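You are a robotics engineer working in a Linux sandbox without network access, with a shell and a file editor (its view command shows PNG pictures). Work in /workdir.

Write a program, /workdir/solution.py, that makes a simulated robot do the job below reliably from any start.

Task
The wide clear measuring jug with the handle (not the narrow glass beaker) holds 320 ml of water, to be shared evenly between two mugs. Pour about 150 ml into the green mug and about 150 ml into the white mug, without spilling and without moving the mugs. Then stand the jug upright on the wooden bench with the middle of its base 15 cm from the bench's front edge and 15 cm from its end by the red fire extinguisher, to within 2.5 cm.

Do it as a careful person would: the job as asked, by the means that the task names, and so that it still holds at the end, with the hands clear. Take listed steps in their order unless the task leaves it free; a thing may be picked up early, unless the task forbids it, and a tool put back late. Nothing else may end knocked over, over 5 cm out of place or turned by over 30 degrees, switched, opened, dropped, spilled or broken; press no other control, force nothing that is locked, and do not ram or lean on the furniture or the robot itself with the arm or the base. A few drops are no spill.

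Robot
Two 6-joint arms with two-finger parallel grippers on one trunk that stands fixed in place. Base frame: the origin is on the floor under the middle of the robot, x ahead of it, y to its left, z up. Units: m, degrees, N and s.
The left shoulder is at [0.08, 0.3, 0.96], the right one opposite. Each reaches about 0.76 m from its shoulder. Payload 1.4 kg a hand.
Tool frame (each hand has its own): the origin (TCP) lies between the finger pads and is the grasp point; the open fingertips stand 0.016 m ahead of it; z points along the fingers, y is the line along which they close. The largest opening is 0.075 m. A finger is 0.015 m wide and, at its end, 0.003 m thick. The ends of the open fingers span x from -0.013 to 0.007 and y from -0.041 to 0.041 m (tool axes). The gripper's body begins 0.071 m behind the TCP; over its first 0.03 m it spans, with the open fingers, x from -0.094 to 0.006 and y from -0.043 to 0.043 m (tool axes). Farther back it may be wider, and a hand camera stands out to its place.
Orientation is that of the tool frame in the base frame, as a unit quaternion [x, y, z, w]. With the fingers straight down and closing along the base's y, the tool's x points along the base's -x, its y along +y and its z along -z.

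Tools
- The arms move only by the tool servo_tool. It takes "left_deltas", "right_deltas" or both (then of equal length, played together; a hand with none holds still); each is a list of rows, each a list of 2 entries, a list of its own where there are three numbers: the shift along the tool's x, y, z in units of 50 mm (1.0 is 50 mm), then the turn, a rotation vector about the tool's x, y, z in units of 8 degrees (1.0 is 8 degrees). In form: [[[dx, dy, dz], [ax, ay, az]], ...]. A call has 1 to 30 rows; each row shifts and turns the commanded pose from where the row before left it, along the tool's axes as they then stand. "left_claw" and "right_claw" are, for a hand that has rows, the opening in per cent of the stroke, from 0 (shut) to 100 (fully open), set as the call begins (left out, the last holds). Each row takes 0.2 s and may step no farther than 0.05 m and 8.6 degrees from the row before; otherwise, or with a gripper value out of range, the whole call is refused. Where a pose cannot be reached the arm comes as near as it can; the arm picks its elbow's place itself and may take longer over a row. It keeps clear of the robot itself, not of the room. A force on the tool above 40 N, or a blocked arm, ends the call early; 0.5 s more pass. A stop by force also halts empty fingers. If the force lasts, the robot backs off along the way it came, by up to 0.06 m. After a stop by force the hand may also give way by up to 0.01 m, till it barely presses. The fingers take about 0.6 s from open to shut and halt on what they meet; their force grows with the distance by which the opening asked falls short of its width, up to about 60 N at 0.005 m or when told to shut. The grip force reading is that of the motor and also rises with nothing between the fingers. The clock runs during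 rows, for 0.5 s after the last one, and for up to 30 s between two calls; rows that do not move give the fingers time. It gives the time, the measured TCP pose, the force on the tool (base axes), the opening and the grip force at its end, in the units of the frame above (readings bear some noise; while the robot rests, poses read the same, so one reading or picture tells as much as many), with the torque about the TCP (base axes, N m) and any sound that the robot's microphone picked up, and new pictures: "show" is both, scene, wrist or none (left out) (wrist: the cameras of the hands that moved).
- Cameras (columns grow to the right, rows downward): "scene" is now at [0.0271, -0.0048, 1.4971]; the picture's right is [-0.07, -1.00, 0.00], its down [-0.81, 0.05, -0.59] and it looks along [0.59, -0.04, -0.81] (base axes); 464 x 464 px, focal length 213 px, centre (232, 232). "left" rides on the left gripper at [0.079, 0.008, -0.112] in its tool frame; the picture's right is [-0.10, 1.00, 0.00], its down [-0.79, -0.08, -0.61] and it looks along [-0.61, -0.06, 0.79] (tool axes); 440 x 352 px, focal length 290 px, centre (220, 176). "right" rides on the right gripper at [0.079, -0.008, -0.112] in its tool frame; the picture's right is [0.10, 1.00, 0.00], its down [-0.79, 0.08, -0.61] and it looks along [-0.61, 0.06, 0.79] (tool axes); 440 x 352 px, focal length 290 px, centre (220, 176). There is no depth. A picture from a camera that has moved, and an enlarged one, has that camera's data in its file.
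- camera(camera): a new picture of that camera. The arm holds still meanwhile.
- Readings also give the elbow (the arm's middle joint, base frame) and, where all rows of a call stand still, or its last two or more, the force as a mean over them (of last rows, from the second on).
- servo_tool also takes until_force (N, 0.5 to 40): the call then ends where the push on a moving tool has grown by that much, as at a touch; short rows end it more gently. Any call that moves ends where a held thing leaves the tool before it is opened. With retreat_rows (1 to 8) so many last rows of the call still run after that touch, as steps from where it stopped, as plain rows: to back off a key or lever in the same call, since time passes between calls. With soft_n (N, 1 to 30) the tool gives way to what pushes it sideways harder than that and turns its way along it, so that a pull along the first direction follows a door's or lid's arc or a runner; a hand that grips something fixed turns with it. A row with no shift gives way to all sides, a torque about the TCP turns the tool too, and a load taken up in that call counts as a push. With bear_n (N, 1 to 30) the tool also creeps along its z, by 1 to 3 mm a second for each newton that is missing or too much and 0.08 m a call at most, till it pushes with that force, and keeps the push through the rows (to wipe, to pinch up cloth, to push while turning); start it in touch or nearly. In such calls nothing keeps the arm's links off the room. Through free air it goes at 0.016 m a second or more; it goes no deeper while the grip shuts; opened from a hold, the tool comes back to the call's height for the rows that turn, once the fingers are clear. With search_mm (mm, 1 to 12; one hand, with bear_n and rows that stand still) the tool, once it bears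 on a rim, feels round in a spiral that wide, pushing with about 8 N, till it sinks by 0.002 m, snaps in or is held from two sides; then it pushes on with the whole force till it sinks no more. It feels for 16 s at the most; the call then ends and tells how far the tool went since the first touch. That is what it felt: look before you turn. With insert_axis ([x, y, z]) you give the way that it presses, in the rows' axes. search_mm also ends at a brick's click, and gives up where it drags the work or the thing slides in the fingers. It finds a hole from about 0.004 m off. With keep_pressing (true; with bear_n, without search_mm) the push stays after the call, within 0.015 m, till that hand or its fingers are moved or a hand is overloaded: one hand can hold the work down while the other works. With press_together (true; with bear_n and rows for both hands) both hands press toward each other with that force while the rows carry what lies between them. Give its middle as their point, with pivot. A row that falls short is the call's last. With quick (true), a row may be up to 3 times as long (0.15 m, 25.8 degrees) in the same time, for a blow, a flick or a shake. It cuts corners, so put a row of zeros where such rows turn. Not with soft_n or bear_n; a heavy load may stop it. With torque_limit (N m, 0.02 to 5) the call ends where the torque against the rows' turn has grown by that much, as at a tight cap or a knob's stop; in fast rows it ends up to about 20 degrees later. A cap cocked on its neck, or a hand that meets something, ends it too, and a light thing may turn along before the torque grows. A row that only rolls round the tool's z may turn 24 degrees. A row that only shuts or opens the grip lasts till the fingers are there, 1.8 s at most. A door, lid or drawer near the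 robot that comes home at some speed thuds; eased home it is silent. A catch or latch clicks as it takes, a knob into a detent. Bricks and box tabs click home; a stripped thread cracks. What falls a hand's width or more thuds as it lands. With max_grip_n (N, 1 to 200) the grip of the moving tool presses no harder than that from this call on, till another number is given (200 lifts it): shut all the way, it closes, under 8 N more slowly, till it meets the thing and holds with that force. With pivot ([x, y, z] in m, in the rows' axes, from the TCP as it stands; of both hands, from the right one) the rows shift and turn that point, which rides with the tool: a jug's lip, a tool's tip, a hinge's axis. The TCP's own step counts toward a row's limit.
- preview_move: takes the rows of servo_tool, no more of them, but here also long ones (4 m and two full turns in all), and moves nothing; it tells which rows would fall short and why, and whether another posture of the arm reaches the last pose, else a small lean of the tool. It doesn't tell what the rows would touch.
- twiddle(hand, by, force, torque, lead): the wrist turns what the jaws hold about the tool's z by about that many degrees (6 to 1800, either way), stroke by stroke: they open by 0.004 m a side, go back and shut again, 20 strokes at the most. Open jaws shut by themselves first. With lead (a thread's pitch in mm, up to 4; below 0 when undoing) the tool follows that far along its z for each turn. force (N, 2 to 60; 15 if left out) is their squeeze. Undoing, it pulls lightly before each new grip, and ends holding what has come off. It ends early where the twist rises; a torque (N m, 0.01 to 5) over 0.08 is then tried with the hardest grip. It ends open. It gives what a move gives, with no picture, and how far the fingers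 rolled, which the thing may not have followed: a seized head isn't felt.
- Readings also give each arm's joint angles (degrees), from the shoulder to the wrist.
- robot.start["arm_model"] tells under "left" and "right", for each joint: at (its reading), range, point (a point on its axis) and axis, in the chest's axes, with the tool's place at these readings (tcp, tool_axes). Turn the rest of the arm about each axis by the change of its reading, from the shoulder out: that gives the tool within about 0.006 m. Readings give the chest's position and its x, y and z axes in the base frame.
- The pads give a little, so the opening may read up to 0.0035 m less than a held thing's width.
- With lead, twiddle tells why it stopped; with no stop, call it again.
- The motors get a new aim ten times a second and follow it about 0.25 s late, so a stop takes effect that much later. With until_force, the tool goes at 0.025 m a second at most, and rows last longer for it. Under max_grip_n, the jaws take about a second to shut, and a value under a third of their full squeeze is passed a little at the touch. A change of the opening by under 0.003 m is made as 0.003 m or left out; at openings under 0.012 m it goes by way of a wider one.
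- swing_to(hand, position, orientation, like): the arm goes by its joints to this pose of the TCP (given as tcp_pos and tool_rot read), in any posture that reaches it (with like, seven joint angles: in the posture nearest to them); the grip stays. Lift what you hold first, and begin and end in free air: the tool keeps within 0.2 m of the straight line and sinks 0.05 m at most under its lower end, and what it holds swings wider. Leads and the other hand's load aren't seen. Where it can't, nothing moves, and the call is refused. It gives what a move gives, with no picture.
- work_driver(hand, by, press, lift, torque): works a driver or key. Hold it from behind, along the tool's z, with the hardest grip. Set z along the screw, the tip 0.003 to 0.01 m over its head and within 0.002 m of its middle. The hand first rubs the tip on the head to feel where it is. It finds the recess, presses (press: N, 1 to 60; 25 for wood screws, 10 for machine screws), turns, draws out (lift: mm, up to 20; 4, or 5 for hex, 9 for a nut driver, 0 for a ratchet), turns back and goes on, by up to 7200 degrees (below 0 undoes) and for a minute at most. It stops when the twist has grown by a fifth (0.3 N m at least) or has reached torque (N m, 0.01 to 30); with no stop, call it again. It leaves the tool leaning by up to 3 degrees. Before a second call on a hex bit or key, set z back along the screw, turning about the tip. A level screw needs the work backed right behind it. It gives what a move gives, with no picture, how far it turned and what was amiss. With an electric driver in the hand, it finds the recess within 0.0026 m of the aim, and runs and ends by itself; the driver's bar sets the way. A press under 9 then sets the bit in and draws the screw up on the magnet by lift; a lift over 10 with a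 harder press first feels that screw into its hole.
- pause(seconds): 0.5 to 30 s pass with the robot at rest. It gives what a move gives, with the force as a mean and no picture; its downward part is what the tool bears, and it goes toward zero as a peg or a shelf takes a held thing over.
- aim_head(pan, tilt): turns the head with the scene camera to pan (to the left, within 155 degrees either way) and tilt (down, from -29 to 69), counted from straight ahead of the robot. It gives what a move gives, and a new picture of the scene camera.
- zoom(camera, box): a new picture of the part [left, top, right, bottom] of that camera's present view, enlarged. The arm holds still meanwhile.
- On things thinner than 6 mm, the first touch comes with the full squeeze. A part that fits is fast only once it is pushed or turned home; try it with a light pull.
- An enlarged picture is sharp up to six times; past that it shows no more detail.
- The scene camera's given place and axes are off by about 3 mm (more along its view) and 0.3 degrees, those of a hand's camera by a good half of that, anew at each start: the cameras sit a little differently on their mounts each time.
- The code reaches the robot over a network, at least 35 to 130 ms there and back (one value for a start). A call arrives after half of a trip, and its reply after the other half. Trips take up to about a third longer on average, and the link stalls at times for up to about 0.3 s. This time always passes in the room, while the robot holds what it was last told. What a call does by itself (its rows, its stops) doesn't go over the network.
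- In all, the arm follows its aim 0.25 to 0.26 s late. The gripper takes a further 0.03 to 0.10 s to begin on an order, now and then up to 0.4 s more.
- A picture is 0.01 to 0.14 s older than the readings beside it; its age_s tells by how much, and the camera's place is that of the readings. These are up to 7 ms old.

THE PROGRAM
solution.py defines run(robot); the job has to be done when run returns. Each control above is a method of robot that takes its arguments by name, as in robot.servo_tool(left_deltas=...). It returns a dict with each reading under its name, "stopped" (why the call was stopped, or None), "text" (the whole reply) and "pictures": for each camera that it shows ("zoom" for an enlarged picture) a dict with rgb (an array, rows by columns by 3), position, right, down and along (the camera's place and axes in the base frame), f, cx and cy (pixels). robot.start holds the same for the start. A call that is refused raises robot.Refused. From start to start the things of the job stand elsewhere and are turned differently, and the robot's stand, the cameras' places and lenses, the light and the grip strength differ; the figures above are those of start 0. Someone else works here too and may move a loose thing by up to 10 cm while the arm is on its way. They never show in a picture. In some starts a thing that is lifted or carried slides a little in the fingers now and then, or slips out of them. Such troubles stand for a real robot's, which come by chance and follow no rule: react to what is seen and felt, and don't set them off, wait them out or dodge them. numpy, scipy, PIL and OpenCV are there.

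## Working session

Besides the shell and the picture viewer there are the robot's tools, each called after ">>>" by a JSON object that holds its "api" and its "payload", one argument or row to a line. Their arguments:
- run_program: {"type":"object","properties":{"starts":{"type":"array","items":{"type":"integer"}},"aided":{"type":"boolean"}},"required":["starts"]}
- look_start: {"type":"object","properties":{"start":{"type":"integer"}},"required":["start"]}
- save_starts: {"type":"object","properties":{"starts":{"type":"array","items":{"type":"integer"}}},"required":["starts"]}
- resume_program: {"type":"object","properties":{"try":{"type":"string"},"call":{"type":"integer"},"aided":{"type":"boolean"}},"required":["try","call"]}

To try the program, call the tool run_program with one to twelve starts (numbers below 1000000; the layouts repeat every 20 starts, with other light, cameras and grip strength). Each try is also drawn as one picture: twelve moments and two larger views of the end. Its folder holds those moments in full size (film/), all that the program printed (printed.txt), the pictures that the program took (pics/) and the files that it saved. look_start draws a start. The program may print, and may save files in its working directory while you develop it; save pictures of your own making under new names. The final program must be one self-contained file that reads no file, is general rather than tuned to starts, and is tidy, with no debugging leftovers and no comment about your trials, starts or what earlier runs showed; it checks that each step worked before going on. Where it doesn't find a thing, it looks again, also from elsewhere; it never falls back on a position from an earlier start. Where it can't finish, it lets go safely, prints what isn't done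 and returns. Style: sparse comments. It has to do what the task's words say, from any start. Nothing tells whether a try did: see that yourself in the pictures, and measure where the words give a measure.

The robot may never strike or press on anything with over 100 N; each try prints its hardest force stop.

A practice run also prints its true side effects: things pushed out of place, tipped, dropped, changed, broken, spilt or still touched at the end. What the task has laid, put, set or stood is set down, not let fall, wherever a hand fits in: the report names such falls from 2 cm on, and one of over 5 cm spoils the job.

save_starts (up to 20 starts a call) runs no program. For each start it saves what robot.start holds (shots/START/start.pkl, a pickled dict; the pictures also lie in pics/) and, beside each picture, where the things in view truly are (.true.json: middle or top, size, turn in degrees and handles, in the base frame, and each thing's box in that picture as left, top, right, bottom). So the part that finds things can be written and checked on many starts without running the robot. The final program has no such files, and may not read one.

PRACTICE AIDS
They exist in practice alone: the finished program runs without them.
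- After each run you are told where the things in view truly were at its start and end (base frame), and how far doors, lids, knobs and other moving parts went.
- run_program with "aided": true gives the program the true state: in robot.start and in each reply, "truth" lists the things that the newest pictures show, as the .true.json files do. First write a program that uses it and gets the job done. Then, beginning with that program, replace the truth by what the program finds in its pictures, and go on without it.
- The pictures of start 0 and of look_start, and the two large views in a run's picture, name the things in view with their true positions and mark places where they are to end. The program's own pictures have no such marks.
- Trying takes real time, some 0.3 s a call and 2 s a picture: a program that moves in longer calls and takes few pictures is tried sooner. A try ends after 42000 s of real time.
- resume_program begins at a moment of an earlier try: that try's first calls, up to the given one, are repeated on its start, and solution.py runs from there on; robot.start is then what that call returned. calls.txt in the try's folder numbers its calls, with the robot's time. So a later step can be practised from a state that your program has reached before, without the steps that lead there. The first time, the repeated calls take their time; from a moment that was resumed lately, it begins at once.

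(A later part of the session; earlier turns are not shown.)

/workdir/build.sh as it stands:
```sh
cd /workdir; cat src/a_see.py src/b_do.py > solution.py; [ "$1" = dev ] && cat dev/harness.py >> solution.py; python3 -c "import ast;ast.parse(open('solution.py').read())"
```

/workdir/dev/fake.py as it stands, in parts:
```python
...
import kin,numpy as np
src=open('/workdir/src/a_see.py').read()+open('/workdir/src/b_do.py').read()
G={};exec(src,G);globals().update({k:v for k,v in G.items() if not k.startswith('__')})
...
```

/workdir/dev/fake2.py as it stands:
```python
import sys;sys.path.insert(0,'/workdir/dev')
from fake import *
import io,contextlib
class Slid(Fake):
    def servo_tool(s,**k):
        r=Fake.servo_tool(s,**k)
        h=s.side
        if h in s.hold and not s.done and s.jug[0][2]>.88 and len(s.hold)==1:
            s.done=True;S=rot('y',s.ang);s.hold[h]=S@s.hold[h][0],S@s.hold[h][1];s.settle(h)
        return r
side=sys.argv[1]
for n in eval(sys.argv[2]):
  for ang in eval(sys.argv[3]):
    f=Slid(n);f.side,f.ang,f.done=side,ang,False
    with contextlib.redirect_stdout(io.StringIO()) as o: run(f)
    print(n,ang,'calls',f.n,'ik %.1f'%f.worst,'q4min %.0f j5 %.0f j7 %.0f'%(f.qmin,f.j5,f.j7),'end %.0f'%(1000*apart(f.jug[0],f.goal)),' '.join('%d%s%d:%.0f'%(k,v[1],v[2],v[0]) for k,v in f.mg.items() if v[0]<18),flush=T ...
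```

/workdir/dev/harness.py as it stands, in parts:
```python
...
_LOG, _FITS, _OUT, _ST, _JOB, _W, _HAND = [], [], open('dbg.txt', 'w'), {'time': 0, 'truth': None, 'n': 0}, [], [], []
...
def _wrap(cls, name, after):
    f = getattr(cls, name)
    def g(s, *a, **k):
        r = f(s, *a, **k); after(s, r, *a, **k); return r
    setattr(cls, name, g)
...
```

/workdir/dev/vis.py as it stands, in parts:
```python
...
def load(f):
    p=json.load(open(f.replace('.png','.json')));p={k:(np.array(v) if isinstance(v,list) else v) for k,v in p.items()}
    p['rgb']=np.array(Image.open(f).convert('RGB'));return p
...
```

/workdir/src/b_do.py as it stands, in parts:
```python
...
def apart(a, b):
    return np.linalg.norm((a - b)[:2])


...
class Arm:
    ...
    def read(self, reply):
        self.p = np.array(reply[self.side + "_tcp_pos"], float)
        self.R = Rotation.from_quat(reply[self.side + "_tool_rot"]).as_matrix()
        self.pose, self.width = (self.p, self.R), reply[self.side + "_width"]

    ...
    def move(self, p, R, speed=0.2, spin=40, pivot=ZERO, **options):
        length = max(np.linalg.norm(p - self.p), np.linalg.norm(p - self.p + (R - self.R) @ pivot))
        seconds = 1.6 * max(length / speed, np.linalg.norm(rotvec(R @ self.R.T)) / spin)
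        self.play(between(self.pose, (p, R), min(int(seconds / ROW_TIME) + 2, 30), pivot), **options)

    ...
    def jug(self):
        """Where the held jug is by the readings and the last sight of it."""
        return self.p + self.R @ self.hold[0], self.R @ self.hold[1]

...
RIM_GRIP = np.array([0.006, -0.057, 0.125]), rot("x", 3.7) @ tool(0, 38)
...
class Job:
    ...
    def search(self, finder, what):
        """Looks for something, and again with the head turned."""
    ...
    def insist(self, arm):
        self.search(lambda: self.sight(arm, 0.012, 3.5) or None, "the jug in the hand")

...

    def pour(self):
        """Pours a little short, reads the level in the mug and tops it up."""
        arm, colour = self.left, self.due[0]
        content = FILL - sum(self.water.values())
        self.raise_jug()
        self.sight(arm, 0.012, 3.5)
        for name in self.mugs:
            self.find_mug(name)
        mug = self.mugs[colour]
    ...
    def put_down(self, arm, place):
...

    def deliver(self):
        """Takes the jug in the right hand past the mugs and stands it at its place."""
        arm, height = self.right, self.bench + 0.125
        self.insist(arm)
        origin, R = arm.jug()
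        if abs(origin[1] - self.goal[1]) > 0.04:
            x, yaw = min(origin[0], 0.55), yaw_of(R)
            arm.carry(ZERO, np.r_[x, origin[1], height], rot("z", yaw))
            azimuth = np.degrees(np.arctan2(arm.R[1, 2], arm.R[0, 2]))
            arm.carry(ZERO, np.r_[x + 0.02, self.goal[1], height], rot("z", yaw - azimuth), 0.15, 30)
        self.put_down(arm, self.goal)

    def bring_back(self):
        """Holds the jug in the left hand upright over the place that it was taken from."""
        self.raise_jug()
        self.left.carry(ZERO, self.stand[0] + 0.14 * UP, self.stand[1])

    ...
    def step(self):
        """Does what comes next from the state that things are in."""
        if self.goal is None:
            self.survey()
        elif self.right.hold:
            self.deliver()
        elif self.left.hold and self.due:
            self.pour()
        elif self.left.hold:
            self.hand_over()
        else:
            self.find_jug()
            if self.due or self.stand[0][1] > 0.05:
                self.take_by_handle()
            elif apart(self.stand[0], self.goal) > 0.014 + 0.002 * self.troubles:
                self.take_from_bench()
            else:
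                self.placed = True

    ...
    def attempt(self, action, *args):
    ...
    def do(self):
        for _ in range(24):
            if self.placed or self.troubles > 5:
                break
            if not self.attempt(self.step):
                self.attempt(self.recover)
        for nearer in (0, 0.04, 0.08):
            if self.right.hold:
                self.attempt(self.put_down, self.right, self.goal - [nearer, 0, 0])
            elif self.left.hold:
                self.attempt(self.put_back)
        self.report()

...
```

```bash
cd /workdir && python3 - <<'E'
p='src/b_do.py';s=open(p).read()
def rep(a,b):
    global s
    assert s.count(a)==1,a
    s=s.replace(a,b)
i=s.index('    def deliver(self):');j=s.index('    def bring_back(self):')
s=s[:i]+'''    def deliver(self, place):
        """Takes the jug in the right hand past the mugs and stands it at a place."""
        arm = self.right
        if abs(arm.jug()[0][1] - place[1]) > 0.04:
            x, z = min(arm.p[0], 0.55), self.bench + 0.25
            arm.move(np.r_[x, arm.p[1], z], arm.R, 0.08)
            arm.move(np.r_[x, place[1] + RIM_GRIP[0][1], z], RIM_GRIP[1], 0.15, 30)
        self.put_down(arm, place)

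'''+s[j:]
rep('''            self.deliver()
''','''            self.insist(self.right)
            self.deliver(self.goal)
''')
rep('self.attempt(self.put_down, self.right, self.goal - [nearer, 0, 0])','self.attempt(self.deliver, self.goal - [nearer, 0, 0])')
open(p,'w').write(s)
E
(python3 dev/fake.py 'range(20)' 2>&1 | grep -v Done > /tmp/l.txt &  python3 dev/fake2.py right '[10,0]' '[-20,-12,-6,20]' > /tmp/r.txt; wait); cat /tmp/l.txt; echo; cat /tmp/r.txt; sh build.sh dev
```

```text
0 calls 43 clear 12 ik 0.0 q4min 51 j5 59 j7 85 17l18:27 18l4:28
1 calls 43 clear 12 ik 0.0 q4min 56 j5 60 j7 84 
2 calls 43 clear 12 ik 0.0 q4min 70 j5 59 j7 83 
3 calls 43 clear 12 ik 0.0 q4min 60 j5 60 j7 84 
4 calls 43 clear 12 ik 0.0 q4min 52 j5 59 j7 84 17l18:28 18l4:29
5 calls 43 clear 12 ik 0.0 q4min 64 j5 60 j7 84 
6 calls 43 clear 12 ik 0.0 q4min 52 j5 59 j7 84 19l30:29 20l24:29
7 calls 43 clear 12 ik 0.0 q4min 68 j5 60 j7 84 
8 calls 43 clear 12 ik 0.0 q4min 67 j5 59 j7 83 
9 calls 43 clear 12 ik 0.0 q4min 44 j5 60 j7 85 17l18:18 18l4:19 19l30:23 20l24:25
10 calls 43 clear 12 ik 0.0 q4min 47 j5 61 j7 83 17l17:22 18l4:23 19l30:26 20l24:27 36r18:25 37r7:22 38r4:22 39r4:25 40r8:26 41r7:26 42r13:26
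11 calls 43 clear 12 ik 0.0 q4min 67 j5 60 j7 84 
12 calls 41 clear 12 ik 0.0 q4min 70 j5 62 j7 85 
13 calls 43 clear 12 ik 0.0 q4min 52 j5 60 j7 84 19l30:29 20l24:29
14 calls 43 clear 12 ik 0.0 q4min 64 j5 61 j7 83 
15 calls 43 clear 12 ik 0.0 q4min 70 j5 59 j7 83 
16 calls 43 clear 12 ik 0.0 q4min 70 j5 60 j7 84 
17 calls 43 clear 12 ik 0.0 q4min 70 j5 60 j7 83 
18 calls 43 clear 12 ik 0.0 q4min 63 j5 60 j7 83 
19 calls 43 clear 12 ik 0.0 q4min 70 j5 59 j7 82 

10 -20 calls 58 ik 1.5 q4min 14 j5 79 j7 83 end 2 36r14:6 37r7:7 38r5:10 39r4:11 40r8:13 41r7:13 42r13:-1 43r15:1 53r4:16 54r4:17 55r8:18 56r7:18 57r13:18
10 -12 calls 58 ik 0.0 q4min 37 j5 61 j7 83 end 2 36r16:14 37r6:14 38r5:13 39r4:14 40r8:15 41r7:15 42r13:10 43r15:14 53r4:16 54r4:17 55r8:18 56r7:18 57r13:18
10 -6 calls 43 ik 0.0 q4min 42 j5 61 j7 83 end 2 38r4:16 39r4:17 40r8:18 41r7:18 42r13:18
10 20 calls 43 ik 0.0 q4min 47 j5 61 j7 83 end 0 
0 -20 calls 43 ik 0.0 q4min 21 j5 76 j7 85 end 10 36r13:13 37r7:13 38r5:14 39r4:15 40r8:18 41r7:18 42r13:1 43r13:6
0 -12 calls 43 ik 0.0 q4min 36 j5 63 j7 85 end 0 38r4:17 42r13:9 43r14:13
0 -6 calls 43 ik 0.0 q4min 51 j5 59 j7 85 end 0 
0 20 calls 43 ik 0.0 q4min 51 j5 59 j7 85 end 0 
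```

>>> {"api": "run_program", "payload": {
  "starts": [7010,30,1110,2210,332,4409]
}}

```text
start 7010: the program ran to its end; ended at 251 s after 111 calls; force stops 0; side effects: none; picture: runs/027_start7010/film.png
truly, at the start (base frame, m): measuring jug middle [0.652, 0.246, 0.932], turned 90.0 degrees; mug middle [0.623, 0.078, 0.907], turned -5.0 degrees; mug middle [0.651, -0.072, 0.907], turned -100.0 degrees; wash bench top [0.84, 0.16, 0.86], turned -90.0 degrees; lab beaker middle [0.63, 0.4, 0.907], turned 90.0 degrees; teaspoon middle [0.71, 0.5, 0.867], turned -180.0 degrees
truly, at the end (base frame, m): measuring jug middle [0.689, -0.24, 0.932], turned 28.0 degrees; mug middle [0.623, 0.078, 0.907], turned -5.0 degrees; mug middle [0.651, -0.072, 0.907], turned -100.0 degrees; wash bench top [0.84, 0.16, 0.86], turned -90.0 degrees; lab beaker middle [0.63, 0.4, 0.907], turned 90.0 degrees; spray nozzle middle [0.61, 0.53, 0.875], turned 90.0 degrees; spray nozzle middle [0.61, 0.59, 0.875], turned 90.0 degrees; teaspoon middle [0.71, 0.5, 0.867], turned -180.0 degrees; spray nozzle middle [0.61, 0.65, 0.875], turned 90.0 degrees
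truly, parts that move: nozzle rig hood turns from 0 (shut) to 100 (open) degrees: -0 at the start, -0 to -0 on the way, -0 at the end; nozzle rig pump button slides from 0 (shut) to 4 (open) mm: -0 at the start, -0 to -0 on the way, -0 at the end; ultrasonic bath start button slides from 0 (shut) to 4 (open) mm: -0 at the start, -0 to -0 on the way, -0 at the end; kettle lid turns from 0 (shut) to 82 (open) degrees: -0 at the start, -0 to -0 on the way, -0 at the end; kettle switch turns from 0 (shut) to 14 (open) degrees: 0 at the start, 0 to 0 on the way, 0 at the end
Done: the green mug holds about 150 ml.
Done: the white mug holds about 150 ml.
Done: the jug stands 4 mm from its place.
WATERS g182 116 g170 150 w13 150
FINAL [149, 150] time 245.7 widths 97 97 97 97 94 94 94 94 94 94 94 78 74

start 30: the program ran to its end; ended at 256 s after 117 calls; force stops 0; side effects: none; picture: runs/027_start30/film.png
truly, at the start (base frame, m): measuring jug middle [0.652, 0.246, 0.932], turned 90.0 degrees; mug middle [0.623, 0.078, 0.907], turned -5.0 degrees; mug middle [0.651, -0.072, 0.907], turned -100.0 degrees; wash bench top [0.84, 0.16, 0.86], turned -90.0 degrees; lab beaker middle [0.63, 0.4, 0.907], turned 90.0 degrees; teaspoon middle [0.71, 0.5, 0.867], turned -180.0 degrees
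truly, at the end (base frame, m): measuring jug middle [0.688, -0.24, 0.932], turned 32.0 degrees; mug middle [0.623, 0.078, 0.907], turned -5.0 degrees; mug middle [0.651, -0.072, 0.907], turned -100.0 degrees; wash bench top [0.84, 0.16, 0.86], turned -90.0 degrees; lab beaker middle [0.63, 0.4, 0.907], turned 90.0 degrees; spray nozzle middle [0.61, 0.53, 0.875], turned 90.0 degrees; spray nozzle middle [0.61, 0.59, 0.875], turned 90.0 degrees; teaspoon middle [0.71, 0.5, 0.867], turned -180.0 degrees; spray nozzle middle [0.61, 0.65, 0.875], turned 90.0 degrees
truly, parts that move: nozzle rig hood turns from 0 (shut) to 100 (open) degrees: -0 at the start, -0 to -0 on the way, -0 at the end; nozzle rig pump button slides from 0 (shut) to 4 (open) mm: -0 at the start, -0 to -0 on the way, -0 at the end; ultrasonic bath timer dial turns from 0 (shut) to 90 (open) degrees: 0 at the start, 0 to 0 on the way, 0 at the end; ultrasonic bath start button slides from 0 (shut) to 4 (open) mm: -0 at the start, -0 to -0 on the way, -0 at the end; kettle lid turns from 0 (shut) to 82 (open) degrees: -0 at the start, -0 to -0 on the way, -0 at the end; kettle switch turns from 0 (shut) to 14 (open) degrees: 0 at the start, 0 to 0 on the way, 0 at the end
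Done: the green mug holds about 146 ml.
Done: the white mug holds about 153 ml.
Done: the jug stands 3 mm from its place.
WATERS g182 107 g160 146 w17 137 w9 154
FINAL [146, 154] time 250.9 widths 99 99 99 99 96 96 96 96 96 96 96 96 75 75

start 1110: the program ran to its end; ended at 251 s after 110 calls; force stops 0; side effects: none; picture: runs/027_start1110/film.png
truly, at the start (base frame, m): measuring jug middle [0.652, 0.246, 0.932], turned 90.0 degrees; mug middle [0.623, 0.078, 0.907], turned -5.0 degrees; mug middle [0.651, -0.072, 0.907], turned -100.0 degrees; wash bench top [0.84, 0.16, 0.86], turned -90.0 degrees; lab beaker middle [0.63, 0.4, 0.907], turned 90.0 degrees; teaspoon middle [0.71, 0.5, 0.867], turned -180.0 degrees
truly, at the end (base frame, m): measuring jug middle [0.692, -0.242, 0.932], turned 27.0 degrees; mug middle [0.623, 0.078, 0.907], turned -5.0 degrees; mug middle [0.651, -0.072, 0.907], turned -100.0 degrees; wash bench top [0.84, 0.16, 0.86], turned -90.0 degrees; lab beaker middle [0.63, 0.4, 0.907], turned 90.0 degrees; spray nozzle middle [0.61, 0.53, 0.875], turned 90.0 degrees; spray nozzle middle [0.61, 0.59, 0.875], turned 90.0 degrees; teaspoon middle [0.71, 0.5, 0.867], turned -180.0 degrees; spray nozzle middle [0.61, 0.65, 0.875], turned 90.0 degrees
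truly, parts that move: nozzle rig hood turns from 0 (shut) to 100 (open) degrees: -0 at the start, -0 to -0 on the way, -0 at the end; nozzle rig pump button slides from 0 (shut) to 4 (open) mm: -0 at the start, -0 to -0 on the way, -0 at the end; ultrasonic bath start button slides from 0 (shut) to 4 (open) mm: -0 at the start, -0 to -0 on the way, -0 at the end; kettle lid turns from 0 (shut) to 82 (open) degrees: -0 at the start, -0 to -0 on the way, -0 at the end; kettle switch turns from 0 (shut) to 14 (open) degrees: 0 at the start, 0 to 0 on the way, 0 at the end
Done: the green mug holds about 147 ml.
Done: the white mug holds about 150 ml.
Done: the jug stands 2 mm from its place.
WATERS g182 110 g163 147 w16 150
FINAL [147, 150] time 245.8 widths 98 98 98 98 98 96 98 98 94 94 94 83 80

start 2210: the program ran to its end; ended at 247 s after 116 calls; force stops 0; side effects: none; picture: runs/027_start2210/film.png
truly, at the start (base frame, m): measuring jug middle [0.652, 0.246, 0.932], turned 90.0 degrees; mug middle [0.623, 0.078, 0.907], turned -5.0 degrees; mug middle [0.651, -0.072, 0.907], turned -100.0 degrees; wash bench top [0.84, 0.16, 0.86], turned -90.0 degrees; lab beaker middle [0.63, 0.4, 0.907], turned 90.0 degrees; teaspoon middle [0.71, 0.5, 0.867], turned -180.0 degrees
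truly, at the end (base frame, m): measuring jug middle [0.693, -0.243, 0.932], turned 26.0 degrees; mug middle [0.623, 0.078, 0.907], turned -5.0 degrees; mug middle [0.651, -0.072, 0.907], turned -100.0 degrees; wash bench top [0.84, 0.16, 0.86], turned -90.0 degrees; lab beaker middle [0.63, 0.4, 0.907], turned 90.0 degrees; spray nozzle middle [0.61, 0.53, 0.875], turned 90.0 degrees; spray nozzle middle [0.61, 0.59, 0.875], turned 90.0 degrees; teaspoon middle [0.71, 0.5, 0.867], turned -180.0 degrees; spray nozzle middle [0.61, 0.65, 0.875], turned 90.0 degrees
truly, parts that move: nozzle rig hood turns from 0 (shut) to 100 (open) degrees: -0 at the start, -0 to -0 on the way, -0 at the end; nozzle rig pump button slides from 0 (shut) to 4 (open) mm: -0 at the start, -0 to -0 on the way, -0 at the end; ultrasonic bath start button slides from 0 (shut) to 4 (open) mm: -0 at the start, -0 to -0 on the way, -0 at the end; kettle lid turns from 0 (shut) to 82 (open) degrees: -0 at the start, -0 to -0 on the way, -0 at the end; kettle switch turns from 0 (shut) to 14 (open) degrees: 0 at the start, 0 to 0 on the way, 0 at the end
Done: the green mug holds about 147 ml.
Done: the white mug holds about 150 ml.
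Done: the jug stands 2 mm from its place.
WATERS g182 116 g170 147 w16 150
FINAL [147, 150] time 242.1 widths 99 99 99 99 96 96 96 96 96 96 96 84 77

start 332: the program ran to its end; ended at 252 s after 114 calls; force stops 0; side effects: none; picture: runs/027_start332/film.png
truly, at the start (base frame, m): measuring jug middle [0.58, 0.235, 0.932], turned 90.0 degrees; mug middle [0.556, 0.04, 0.907], turned 22.0 degrees; mug middle [0.569, -0.101, 0.907], turned 7.0 degrees; wash bench top [0.79, 0.16, 0.86], turned -90.0 degrees; lab beaker middle [0.58, 0.4, 0.907], turned 90.0 degrees; spray nozzle middle [0.56, 0.53, 0.875], turned 90.0 degrees; teaspoon middle [0.66, 0.5, 0.867], turned -180.0 degrees; nozzle rig hood middle [0.789, 0.321, 1.051], turned to -0.0 degrees (shut 0.0, open 100.0)
truly, at the end (base frame, m): measuring jug middle [0.642, -0.238, 0.932], turned 28.0 degrees; mug middle [0.556, 0.04, 0.907], turned 22.0 degrees; mug middle [0.569, -0.101, 0.907], turned 7.0 degrees; wash bench top [0.79, 0.16, 0.86], turned -90.0 degrees; lab beaker middle [0.58, 0.4, 0.907], turned 90.0 degrees; spray nozzle middle [0.56, 0.53, 0.875], turned 90.0 degrees; teaspoon middle [0.66, 0.5, 0.867], turned -180.0 degrees; spray nozzle middle [0.56, 0.65, 0.875], turned 90.0 degrees; nozzle rig hood middle [0.789, 0.321, 1.051], turned to -0.0 degrees (shut 0.0, open 100.0)
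truly, parts that move: nozzle rig hood turns from 0 (shut) to 100 (open) degrees: -0 at the start, -0 to -0 on the way, -0 at the end; nozzle rig pump button slides from 0 (shut) to 4 (open) mm: -0 at the start, -0 to -0 on the way, -0 at the end; ultrasonic bath start button slides from 0 (shut) to 4 (open) mm: -0 at the start, -0 to -0 on the way, -0 at the end; kettle lid turns from 0 (shut) to 82 (open) degrees: -0 at the start, -0 to -0 on the way, -0 at the end; kettle switch turns from 0 (shut) to 14 (open) degrees: 0 at the start, 0 to 0 on the way, 0 at the end
Done: the green mug holds about 150 ml.
Done: the white mug holds about 148 ml.
Done: the jug stands 2 mm from its place.
WATERS g182 114 g168 150 w13 148
FINAL [150, 148] time 247.9 widths 94 92 92 92 92 92 92 92 90 90 90 71 71

start 4409: the program ran to its end; ended at 234 s after 104 calls; force stops 0; side effects: none; picture: runs/027_start4409/film.png
truly, at the start (base frame, m): measuring jug middle [0.59, 0.18, 0.932], turned 90.0 degrees; mug middle [0.59, 0.018, 0.907], turned 90.0 degrees; mug middle [0.551, -0.144, 0.907], turned 163.0 degrees; wash bench top [0.79, 0.11, 0.86], turned -90.0 degrees; lab beaker middle [0.58, 0.35, 0.907], turned 90.0 degrees; spray nozzle middle [0.56, 0.48, 0.875], turned 90.0 degrees; teaspoon middle [0.66, 0.45, 0.867], turned -180.0 degrees; nozzle rig hood middle [0.789, 0.271, 1.051], turned to -0.0 degrees (shut 0.0, open 100.0)
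truly, at the end (base frame, m): measuring jug middle [0.644, -0.292, 0.932], turned 24.0 degrees; mug middle [0.59, 0.018, 0.907], turned 90.0 degrees; mug middle [0.551, -0.144, 0.907], turned 163.0 degrees; wash bench top [0.79, 0.11, 0.86], turned -90.0 degrees; lab beaker middle [0.58, 0.35, 0.907], turned 90.0 degrees; spray nozzle middle [0.56, 0.48, 0.875], turned 90.0 degrees; teaspoon middle [0.66, 0.45, 0.867], turned -180.0 degrees; nozzle rig hood middle [0.789, 0.271, 1.051], turned to -0.0 degrees (shut 0.0, open 100.0)
truly, parts that move: nozzle rig hood turns from 0 (shut) to 100 (open) degrees: -0 at the start, -0 to -0 on the way, -0 at the end; ultrasonic bath start button slides from 0 (shut) to 4 (open) mm: -0 at the start, -0 to -0 on the way, -0 at the end; nozzle rig pump button slides from 0 (shut) to 4 (open) mm: -0 at the start, -0 to -0 on the way, -0 at the end; kettle lid turns from 0 (shut) to 82 (open) degrees: -0 at the start, -0 to -0 on the way, -0 at the end; kettle switch turns from 0 (shut) to 14 (open) degrees: 0 at the start, 0 to 0 on the way, 0 at the end
STOPPED 40 stopped in row 6 (left hand): the arm was blocked; the comma
Done: the green mug holds about 142 ml.
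Done: the white mug holds about 161 ml.
Done: the jug stands 2 mm from its place.
WATERS g182 142 w21 162
FINAL [142, 162] time 229.4 widths 99 95 95 95 95 95 95 94 94 94 76 74
```

```bash
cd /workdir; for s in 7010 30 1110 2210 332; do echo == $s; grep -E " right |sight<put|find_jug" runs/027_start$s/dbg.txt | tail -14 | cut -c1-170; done
```

```text
== 7010
 89  200.3 right 8 err [-0.7 -2.1  7.5] [-2.  -1.5  0.3] w 0.0074 tilt 3.6 base z 110 lead 17
 96  215.1 right 4 err [-0.3 -2.8  4.9] [-0.3 -0.9 -0.4] w 0.0074 tilt 3.0 base z 140 lead 13
 97  218.4 right 14 err [ 0.5  0.9 -0.1] [ 0.7  0.9 -0.1] w 0.0074 tilt 2.0 base z 138 lead 12
 98  222.7 right 18 err [-1.7 -1.5  3.3] [ 0.  -0.8  0.3] w 0.0074 tilt 1.1 base z 64 lead 10
 99  222.7 FIT sight<put_down<deliver jug score 1.32 at [ 643.2 -253.5  926.4] moved [ -3.7 -10.5  -1.9] [1.4 0.  0.2] tilt 1.8 yaw -60.7 
100  227.8 right 7 err [-2.7 -1.3  0.8] [-0.1  1.1 -0. ] w 0.0074 tilt 1.4 base z 28 lead 12
101  227.8 FIT sight<put_down<deliver jug score 1.22 at [ 672.  -246.7  892.1] moved [-0.9 -0.5  0. ] [ 0.2 -0.1 -0. ] tilt 1.5 yaw -61.2 
102  232.4 right 4 err [ 1.6  0.1 -1.3] [ 0.1 -0.4 -0. ] w 0.0074 tilt 1.3 base z 15 lead 12
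103  233.8 right 4 err [ 0.7  0.5 -3.2] [ 0.1  0.2 -0. ] w 0.0074 tilt 0.7 base z -0 lead 14
104  236.0 right 8 err [-1.3 -2.1 -1.1] [-0.2  0.5 -0.1] w 0.0074 tilt 0.2 base z -1 lead 3
105  238.6 right 7 err [-0.1 -0.1 -0.3] [0.  0.1 0. ] w 0.0335 
106  241.8 right 13 err [ 5.   0.8 -6.3] [-0.  -0.2 -0. ] w 0.0335 
107  245.7 right 16 err [-1.5  1.1  7. ] [ 0.5 -0.6 -0. ] w 0.0335 
108  245.7 FIT finder<search<find_jug jug score 1.37 at [ 673.7 -244.5  863.6] moved [-3.8  0.7 -1. ] [ 0.1  0.  -0. ] tilt 0.1 yaw -61.2 
== 30
 95  206.6 right 8 err [ 0.  -0.4  7.2] [-1.2 -1.2  0.1] w 0.0075 tilt 2.1 base z 107 lead 17
102  221.3 right 5 err [-1.  -6.5  5. ] [-1.4 -1.4  0.1] w 0.0075 tilt 4.8 base z 139 lead 14
103  224.7 right 14 err [2.9 3.9 1.2] [ 0.8  0.7 -0.1] w 0.0075 tilt 1.7 base z 139 lead 11
104  228.9 right 18 err [-4.1 -1.8  3.9] [-0.4 -0.2 -0. ] w 0.0075 tilt 0.5 base z 63 lead 9
105  228.9 FIT sight<put_down<deliver jug score 1.30 at [ 640.3 -246.6  928.4] moved [-0.3 -5.8 -2. ] [2.2 0.1 0.1] tilt 1.8 yaw -56.9 
106  233.7 right 7 err [-5.1 -1.9 -4.9] [ 0.7  1.5 -0.3] w 0.0075 tilt 0.7 base z 22 lead 16
107  233.7 FIT sight<put_down<deliver jug score 1.36 at [ 663.9 -246.7  889.3] moved [-2.4 -2.3  1.7] [-0.1  0.2  0.1] tilt 0.6 yaw -57.2 
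108  238.1 right 5 err [ 2.1 -0.4  4.1] [ 0.2 -0.9 -0.2] w 0.0075 tilt 0.9 base z 16 lead 12
109  239.6 right 4 err [ 4.1 -0.5 -1.1] [-0.2 -0.7 -0. ] w 0.0075 tilt 0.7 base z 2 lead 11
110  241.7 right 8 err [-3.3 -2.1 -3.5] [-0.7  1.3 -0.2] w 0.0075 tilt 1.0 base z -1 lead 5
111  243.9 right 7 err [ 2.5 -1.   2.1] [ 0.1 -0.8  0. ] w 0.0335 
112  247.1 right 13 err [ 4.8  1.6 -7.7] [0. 0. 0.] w 0.0335 
113  250.9 right 16 err [-2.   1.3  9.4] [ 0.7 -1.  -0.2] w 0.0335 
114  250.9 FIT finder<search<find_jug jug score 1.55 at [ 671.7 -245.1  864.7] moved [-3.3 -1.1 -0.9] [ 0.1  0.  -0.4] tilt 0.1 yaw -57.5 
== 1110
 88  200.1 right 8 err [ 0.5 -2.1  8.3] [-2.3 -1.7  0.5] w 0.0080 tilt 3.6 base z 107 lead 16
 95  215.1 right 5 err [-0.9 -3.6  4.1] [-0.5 -1.  -0.5] w 0.0080 tilt 3.1 base z 141 lead 13
 96  218.7 right 15 err [1.  2.9 1.9] [ 1.1  0.4 -0.3] w 0.0080 tilt 2.1 base z 142 lead 10
 97  223.0 right 18 err [-2.7 -4.   3. ] [ 0.3 -0.  -0.2] w 0.0080 tilt 0.4 base z 64 lead 10
 98  223.0 FIT sight<put_down<deliver jug score 1.18 at [ 639.9 -260.4  928.6] moved [ -2.7 -11.7  -0.3] [ 1.6 -0.   0.1] tilt 1.9 yaw -61.6 
 99  228.3 right 7 err [-3.2  0.1 -1.8] [0.1 0.9 0.4] w 0.0080 tilt 1.3 base z 25 lead 13
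100  228.3 FIT sight<put_down<deliver jug score 1.19 at [ 667.8 -248.5  890.5] moved [-1.2  0.6  1.1] [0.  0.1 0.1] tilt 1.2 yaw -61.0 
101  232.4 right 4 err [2.8 0.2 1.1] [-0.3 -0.5  0. ] w 0.0080 tilt 1.0 base z 15 lead 10
102  233.8 right 4 err [ 2.2 -0.2 -2.7] [-0.2 -0.1 -0. ] w 0.0080 tilt 0.5 base z 0 lead 12
103  236.1 right 8 err [-1.4 -2.1  0.1] [-0.3  0.6 -0.2] w 0.0080 tilt 0.4 base z 0 lead 3
104  238.7 right 7 err [-0.4  0.1 -0.3] [0.  0.1 0. ] w 0.0339 
105  241.9 right 13 err [ 6.8  0.6 -3.5] [-0.1 -1.1 -0.1] w 0.0339 
106  245.8 right 16 err [-4.1  1.1  4.1] [ 0.5 -0.1 -0. ] w 0.0339 
107  245.8 FIT finder<search<find_jug jug score 1.42 at [ 672.7 -249.7  864.9] moved [-1.9 -0.4  0.4] [ 0.1  0.2 -0.2] tilt 0.2 yaw -61.7 
== 2210
 94  196.2 right 8 err [-0.7 -1.4  8.5] [-2.7 -2.2  0.8] w 0.0077 tilt 4.9 base z 113 lead 16
101  210.3 right 3 err [-2.1 -4.2  6.2] [-0.2 -0.7 -0.6] w 0.0077 tilt 2.9 base z 137 lead 12
102  213.9 right 15 err [1.5 3.6 2.3] [ 1.1  0.4 -0.4] w 0.0077 tilt 2.4 base z 137 lead 8
103  218.3 right 19 err [-2.8 -3.6  3.6] [ 0.1 -0.4  0.2] w 0.0077 tilt 1.3 base z 64 lead 9
104  218.3 FIT sight<put_down<deliver jug score 1.23 at [ 649.4 -259.6  927.2] moved [-3.3 -7.8  3.1] [1.1 0.2 0.4] tilt 1.7 yaw -62.6 
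105  223.9 right 8 err [-1.  -0.6 -1.7] [-0.   1.2  0.1] w 0.0077 tilt 1.3 base z 26 lead 11
106  223.9 FIT sight<put_down<deliver jug score 1.29 at [ 682.4 -252.3  883.9] moved [ 0.3 -0.4 -1. ] [ 0.1 -0.1  0.3] tilt 1.4 yaw -62.8 
107  228.7 right 4 err [0.1 0.1 0.7] [-0.3 -0.4  0. ] w 0.0077 tilt 1.2 base z 13 lead 10
108  230.0 right 4 err [ 0.8 -0.2  0.2] [-0.3 -0.2  0. ] w 0.0077 tilt 1.1 base z 1 lead 10
109  232.2 right 8 err [-1.4 -2.7 -0.2] [-0.1  0.2 -0.1] w 0.0077 tilt 0.9 base z 1 lead 3
110  235.2 right 7 err [ 0.   0.4 -0.4] [0.  0.2 0. ] w 0.0338 
111  238.3 right 13 err [4.6 0.3 2.9] [-0.  -1.3 -0. ] w 0.0338 
112  242.1 right 16 err [-2.8  2.4 -0.3] [ 0.2 -0.1 -0. ] w 0.0338 
113  242.1 FIT finder<search<find_jug jug score 1.41 at [ 683.7 -251.3  861.3] moved [-2.1  0.2  1.3] [ 0.  -0.1  0.2] tilt 0.1 yaw -63.0 
== 332
 98  218.1 right 5 err [-0.7 -4.7  4. ] [-0.9 -1.1 -0.3] w 0.0071 tilt 4.4 base z 150 lead 13
 99  221.5 right 14 err [-0.7  3.4 -2.2] [ 0.7  1.5 -0.1] w 0.0071 tilt 5.6 base z 148 lead 14
100  225.0 right 15 err [-4.2  1.4  3. ] [ 0.1 -0.3 -0. ] w 0.0071 tilt 0.3 base z 63 lead 14
101  225.0 FIT sight<put_down<deliver jug score 1.27 at [ 578.3 -248.3  920.2] moved [-10.3 -12.5  -5.2] [0.7 0.5 0.9] tilt 0.8 yaw -60.3 
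102  230.1 right 8 err [-1.7 -2.9  0.2] [0.1 0.5 0.4] w 0.0071 tilt 0.5 base z 26 lead 16
103  230.1 FIT sight<put_down<deliver jug score 1.17 at [ 620.  -244.2  886.7] moved [-1.1 -1.8 -1.2] [ 0.2  0.  -0.1] tilt 0.6 yaw -60.9 
104  234.3 right 4 err [ 4.5 -0.9  7.3] [ 0.  -1.2 -0.2] w 0.0071 tilt 1.2 base z 19 lead 8
105  235.7 right 4 err [ 0.4  0.4 -2. ] [ 0.1  0.1 -0. ] w 0.0071 tilt 0.1 base z 5 lead 9
106  236.8 right 3 err [-0.2  0.5  0.6] [ 0.1  0.1 -0. ] w 0.0071 tilt 0.1 base z -2 lead 9
107  239.0 right 8 err [-0.6 -1.1 -1.1] [-0.1  0.1 -0. ] w 0.0071 tilt 0.2 base z -3 lead 2
108  241.2 right 7 err [0.  0.5 0. ] [0. 0. 0.] w 0.0340 
109  244.3 right 13 err [ 1.8  1.  -4.4] [ 0.  -0.1 -0.1] w 0.0340 
110  247.9 right 15 err [0.4 2.  5.2] [ 0.2 -0.6  0. ] w 0.0340 
111  247.9 FIT finder<search<find_jug jug score 1.39 at [ 623.5 -238.2  861.2] moved [-0.6  1.  -1.4] [ 0.3  0.  -0.1] tilt 0.4 yaw -61.3 
```

View /workdir/runs/027_start7010/film.png

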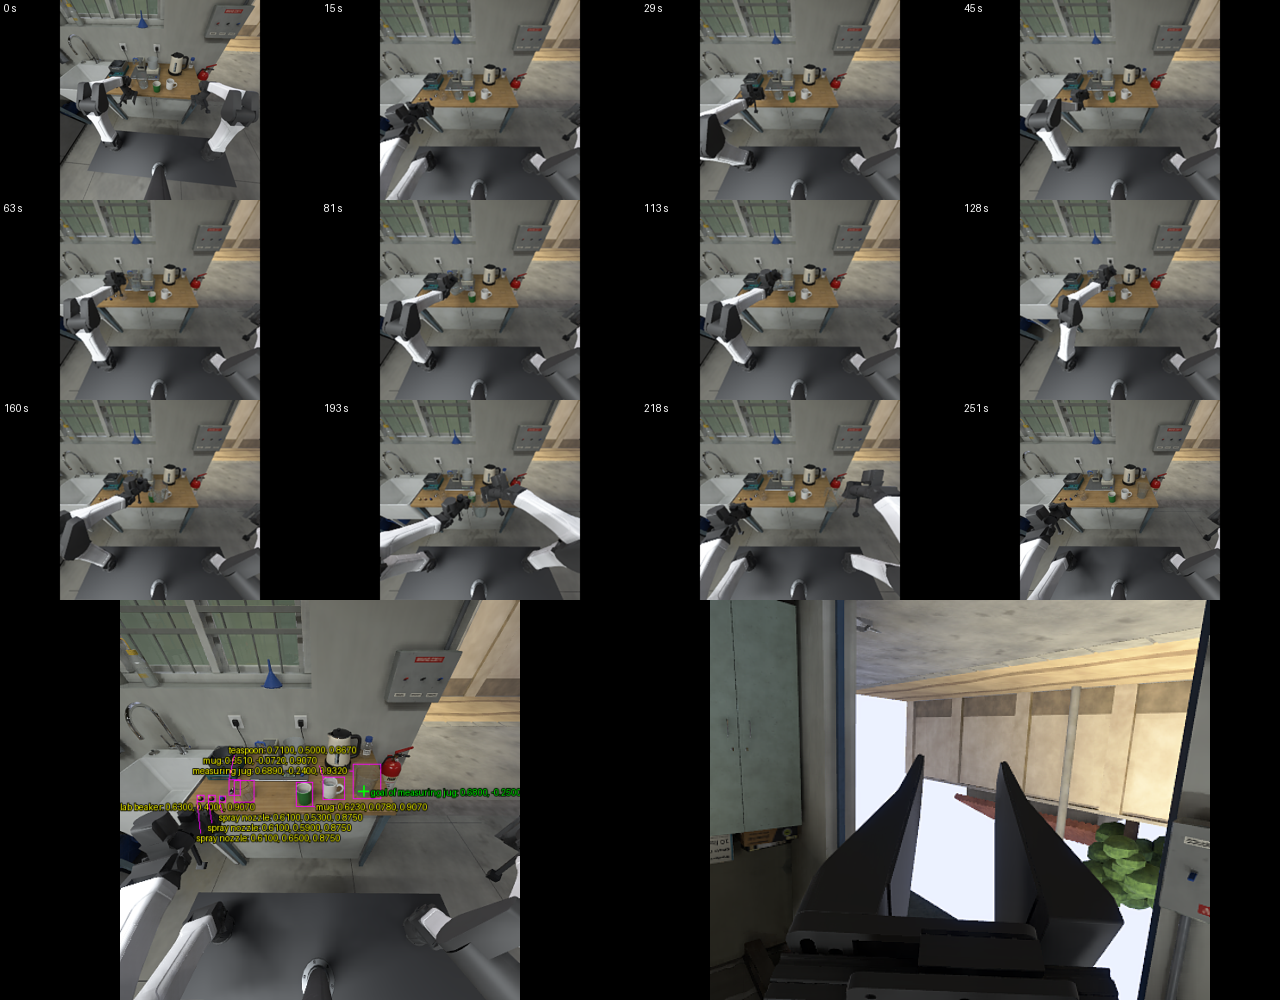

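```bash
cd /workdir && python3 - <<'E'
import pickle,glob,json,re,numpy as np
for d in sorted(glob.glob('/workdir/runs/01[78]_*')+glob.glob('/workdir/runs/02[1-7]*')):
    n=int(d.split('start')[-1])%20
    T=json.load(open(glob.glob(f'/workdir/shots/{n}/pics/*scene*.true.json')[0]));T=T if isinstance(T,list) else T['things']
    j=[o for o in T if o['name'].startswith('measuring')][0];b=np.array(j['centre'][:2])-.0153*np.array([np.cos(np.radians(j['yaw'])),np.sin(np.radians(j['yaw']))])
    try: L=[l for l in open(d+'/dbg.txt') if 'find_jug' in l][:5]
    except Exception: continue
    print(d[14:],[round(np.linalg.norm(np.array(re.search(r'at \[([^\]]*)\]',l).group(1).split()[:2],float)-b*1000)) for l in L])
E
cat dev/extra.py
```

```text
017_start24 [4, 3, 3, 4, 3]
017_start25 [4, 4, 4, 4, 4]
017_start26 [6, 6, 6, 6, 6]
017_start28 [7, 6, 7, 7, 6]
017_start29 [7, 7, 7, 6, 6]
017_start30 [4, 4, 4, 4, 5]
017_start33 [1, 1, 1, 1, 2]
017_start36 [6, 6, 6, 7, 7]
018_start123457 [5, 5, 5, 5, 5]
018_start12347 [9, 9, 9, 9, 9]
018_start332 [7, 7, 7, 7, 7]
018_start40100 [4, 4, 4, 3, 3]
018_start4015 [2, 2, 2, 2, 2]
018_start5221 [2, 2, 2, 2, 3]
018_start598 [3, 3, 3, 3, 3]
018_start650011 [4, 4, 4, 3, 3]
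018_start77342 [3, 3, 3, 3, 3]
018_start88874 [9, 9, 9, 8, 8]
018_start903 [2, 2, 2, 1, 1]
018_start999999 [7, 7, 7, 7, 7]
021_start2014 [2, 3, 3, 2, 2]
021_start3018 [3, 3, 3, 3, 3]
021_start6206 [5, 5, 6, 6, 5]
021_start7010 [3, 3, 3, 3, 3]
021_start8801 [1, 1, 1, 1, 2]
022_start40100 [4, 4, 4, 3, 3]
022_start6206 [5, 5, 5, 5, 6]
022_start88874 [8, 8, 8, 8, 8]
023_start40100 [4, 4, 4, 3, 3]
023_start6206 [5, 5, 5, 6, 6]
023_start88874 [9, 9, 9, 8, 8]
024_start3018 [3, 3, 3, 3, 3]
024_start6206 [5, 5, 5, 6, 6]
024_start7010 [4, 3, 3, 3, 3]
024_start88874 [9, 9, 8, 8, 8]
025_start2003 [6, 6, 6, 6, 5]
025_start6206 [5, 5, 6, 5, 6]
025_start7010 [3, 3, 3, 3, 3]
025_start903 [2, 2, 2, 2, 1]
026_start1409 [6, 6, 6, 6, 6]
026_start3018 [3, 3, 3, 3, 3]
026_start6206 [5, 5, 6, 5, 7]
026_start7010 [4, 3, 3, 3, 3]
026_start88874 [8, 8, 8, 8, 7]
026_start903 [2, 2, 2, 1, 1]
027_start1110 [3, 2, 3, 3, 3]
027_start2210 [10, 10, 9, 10, 8]
027_start30 [4, 4, 4, 4, 5]
027_start332 [7, 7, 7, 7, 7]
027_start4409 [1, 1, 1, 1, 0]
027_start7010 [4, 3, 3, 4, 3]

# ---- forced rare paths
_pp = Job.pouring_pose
def _lean(s, colour, tilt, gap):
    L, p, R = _pp(s, colour, tilt, gap)
    if colour == 'white':
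        R = R @ rot('z', 11); p = s.lip_place(colour, R, gap)
    return L, p, R
Job.pouring_pose = _lean
_pour = Job.pour
def _pour2(s):
    if s.due == ['white'] and not _ST.get('back'):
        _ST['back'] = 1; was = s.stand[0]; s.put_back(); s.find_jug(); print('PUT BACK off', round(apart(was, s.stand[0]) * 1000), 'yaw', round(yaw_of(s.stand[1])))
    else: _pour(s)
Job.pour = _pour2
_del = Job.deliver
def _del2(s):
    goal = s.goal
    if not _ST.get('off'): _ST['off'] = 1; s.goal = goal + [-0.025, 0.012, 0]
    try: _del(s)
    finally: s.goal = goal
Job.deliver = _del2
```

```bash
cd /workdir && cat > dev/extra2.py <<'E'

# ---- forced rare paths: short reach, things not where they were seen
_init = Job.__init__
def _init2(s, r):
    _init(s, r); s.right.span = 0.468
Job.__init__ = _init2
_sur = Job.survey
def _sur2(s):
    _sur(s); s.stand = s.stand[0] + [0.03, -0.07, 0], s.stand[1]
Job.survey = _sur2
_pp = Job.pouring_pose
def _pp2(s, colour, tilt, gap):
    if not _ST.get(colour):
        _ST[colour] = 1; s.mugs[colour] = s.mugs[colour] + ([-0.05, 0.06, 0] if colour == 'green' else [-0.06, 0.04, 0])
    return _pp(s, colour, tilt, gap)
Job.pouring_pose = _pp2
_fm = Job.find_mug
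def _fm2(s, c):
    b = s.mugs.get(c); r = _fm(s, c)
    if b is not None and apart(b, s.mugs[c]) > .01: print('MUG MOVED', c, round(apart(b, s.mugs[c]) * 1000))
    return r
Job.find_mug = _fm2
_wrap(Job, 'find_jug', lambda s, r: r > .01 and print('JUG MOVED', round(r * 1000)))
E
python3 - <<'E'
s=open('/workdir/src/b_do.py').read()
i=s.index('    def pour(self)');print(s[i:i+1500])
E
```

```text
    def pour(self):
        """Pours a little short, reads the level in the mug and tops it up."""
        arm, colour = self.left, self.due[0]
        content = FILL - sum(self.water.values())
        self.raise_jug()
        self.sight(arm, 0.012, 3.5)
        for name in self.mugs:
            self.find_mug(name)
        mug = self.mugs[colour]
        # The fuller the jug, the more room it is given to sag and to slop.
        for short, gap in np.array([[18, 0.052], [10, 0.045]]) * content / FILL + [3, 0.01]:
            arm.carry(*self.pouring_pose(colour, tilt_leaving(content) - short, gap))
            self.insist(arm)
            self.find_mug(colour)
            if apart(mug, self.mugs[colour]) > 0.01:
                return
        margin = 12 if len(self.due) > 1 else -7
        lead, remainder = arm.lead, content + self.water[colour] - SHARE + margin
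        # Tipped as far a second time, the jug still gives this much more.
        for afterflow in (5 + 0.095 * remainder) * np.array([1, 0.4, 0]):
            arm.lead = lead
            self.tip(colour, remainder)
            self.robot.pause(seconds=3.0)
            ml = self.find_mug(colour).water_in(self.mugs[colour])
            # A line below about 110 ml is hidden by the mug's near wall.
            self.water[colour] = ml or max(self.water[colour] + 35, 110)
            if self.water[colour] > SHARE - 10:
                break
            if apart(mug, self.mugs[colour]) > 0.01:
                return
      
```

```bash
cd /workdir && cat > dev/extra2.py <<'E'

# ---- forced rare paths: short reach, things not where they were seen
_init = Job.__init__
def _init2(s, r):
    _init(s, r); s.right.span = 0.468
Job.__init__ = _init2
_sur = Job.survey
def _sur2(s):
    _sur(s); s.stand = s.stand[0] + [0.03, -0.07, 0], s.stand[1]
Job.survey = _sur2
_fm = Job.find_mug
def _fm2(s, c):
    b = s.mugs.get(c); r = _fm(s, c)
    if b is not None and apart(b, s.mugs[c]) > .01: print('MUG MOVED', c, round(apart(b, s.mugs[c]) * 1000))
    if s.left.hold and s.due and c == s.due[0] and not _ST.get(c):
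        _ST[c] = 1; s.mugs[c] = s.mugs[c] + ([-0.05, 0.06, 0] if c == 'green' else [-0.07, 0.0, 0])
    return r
Job.find_mug = _fm2
_wrap(Job, 'find_jug', lambda s, r: r > .01 and print('JUG MOVED', round(r * 1000)))
E
sh build.sh dev; cat dev/extra2.py >> solution.py
```

```text
(no output)
```

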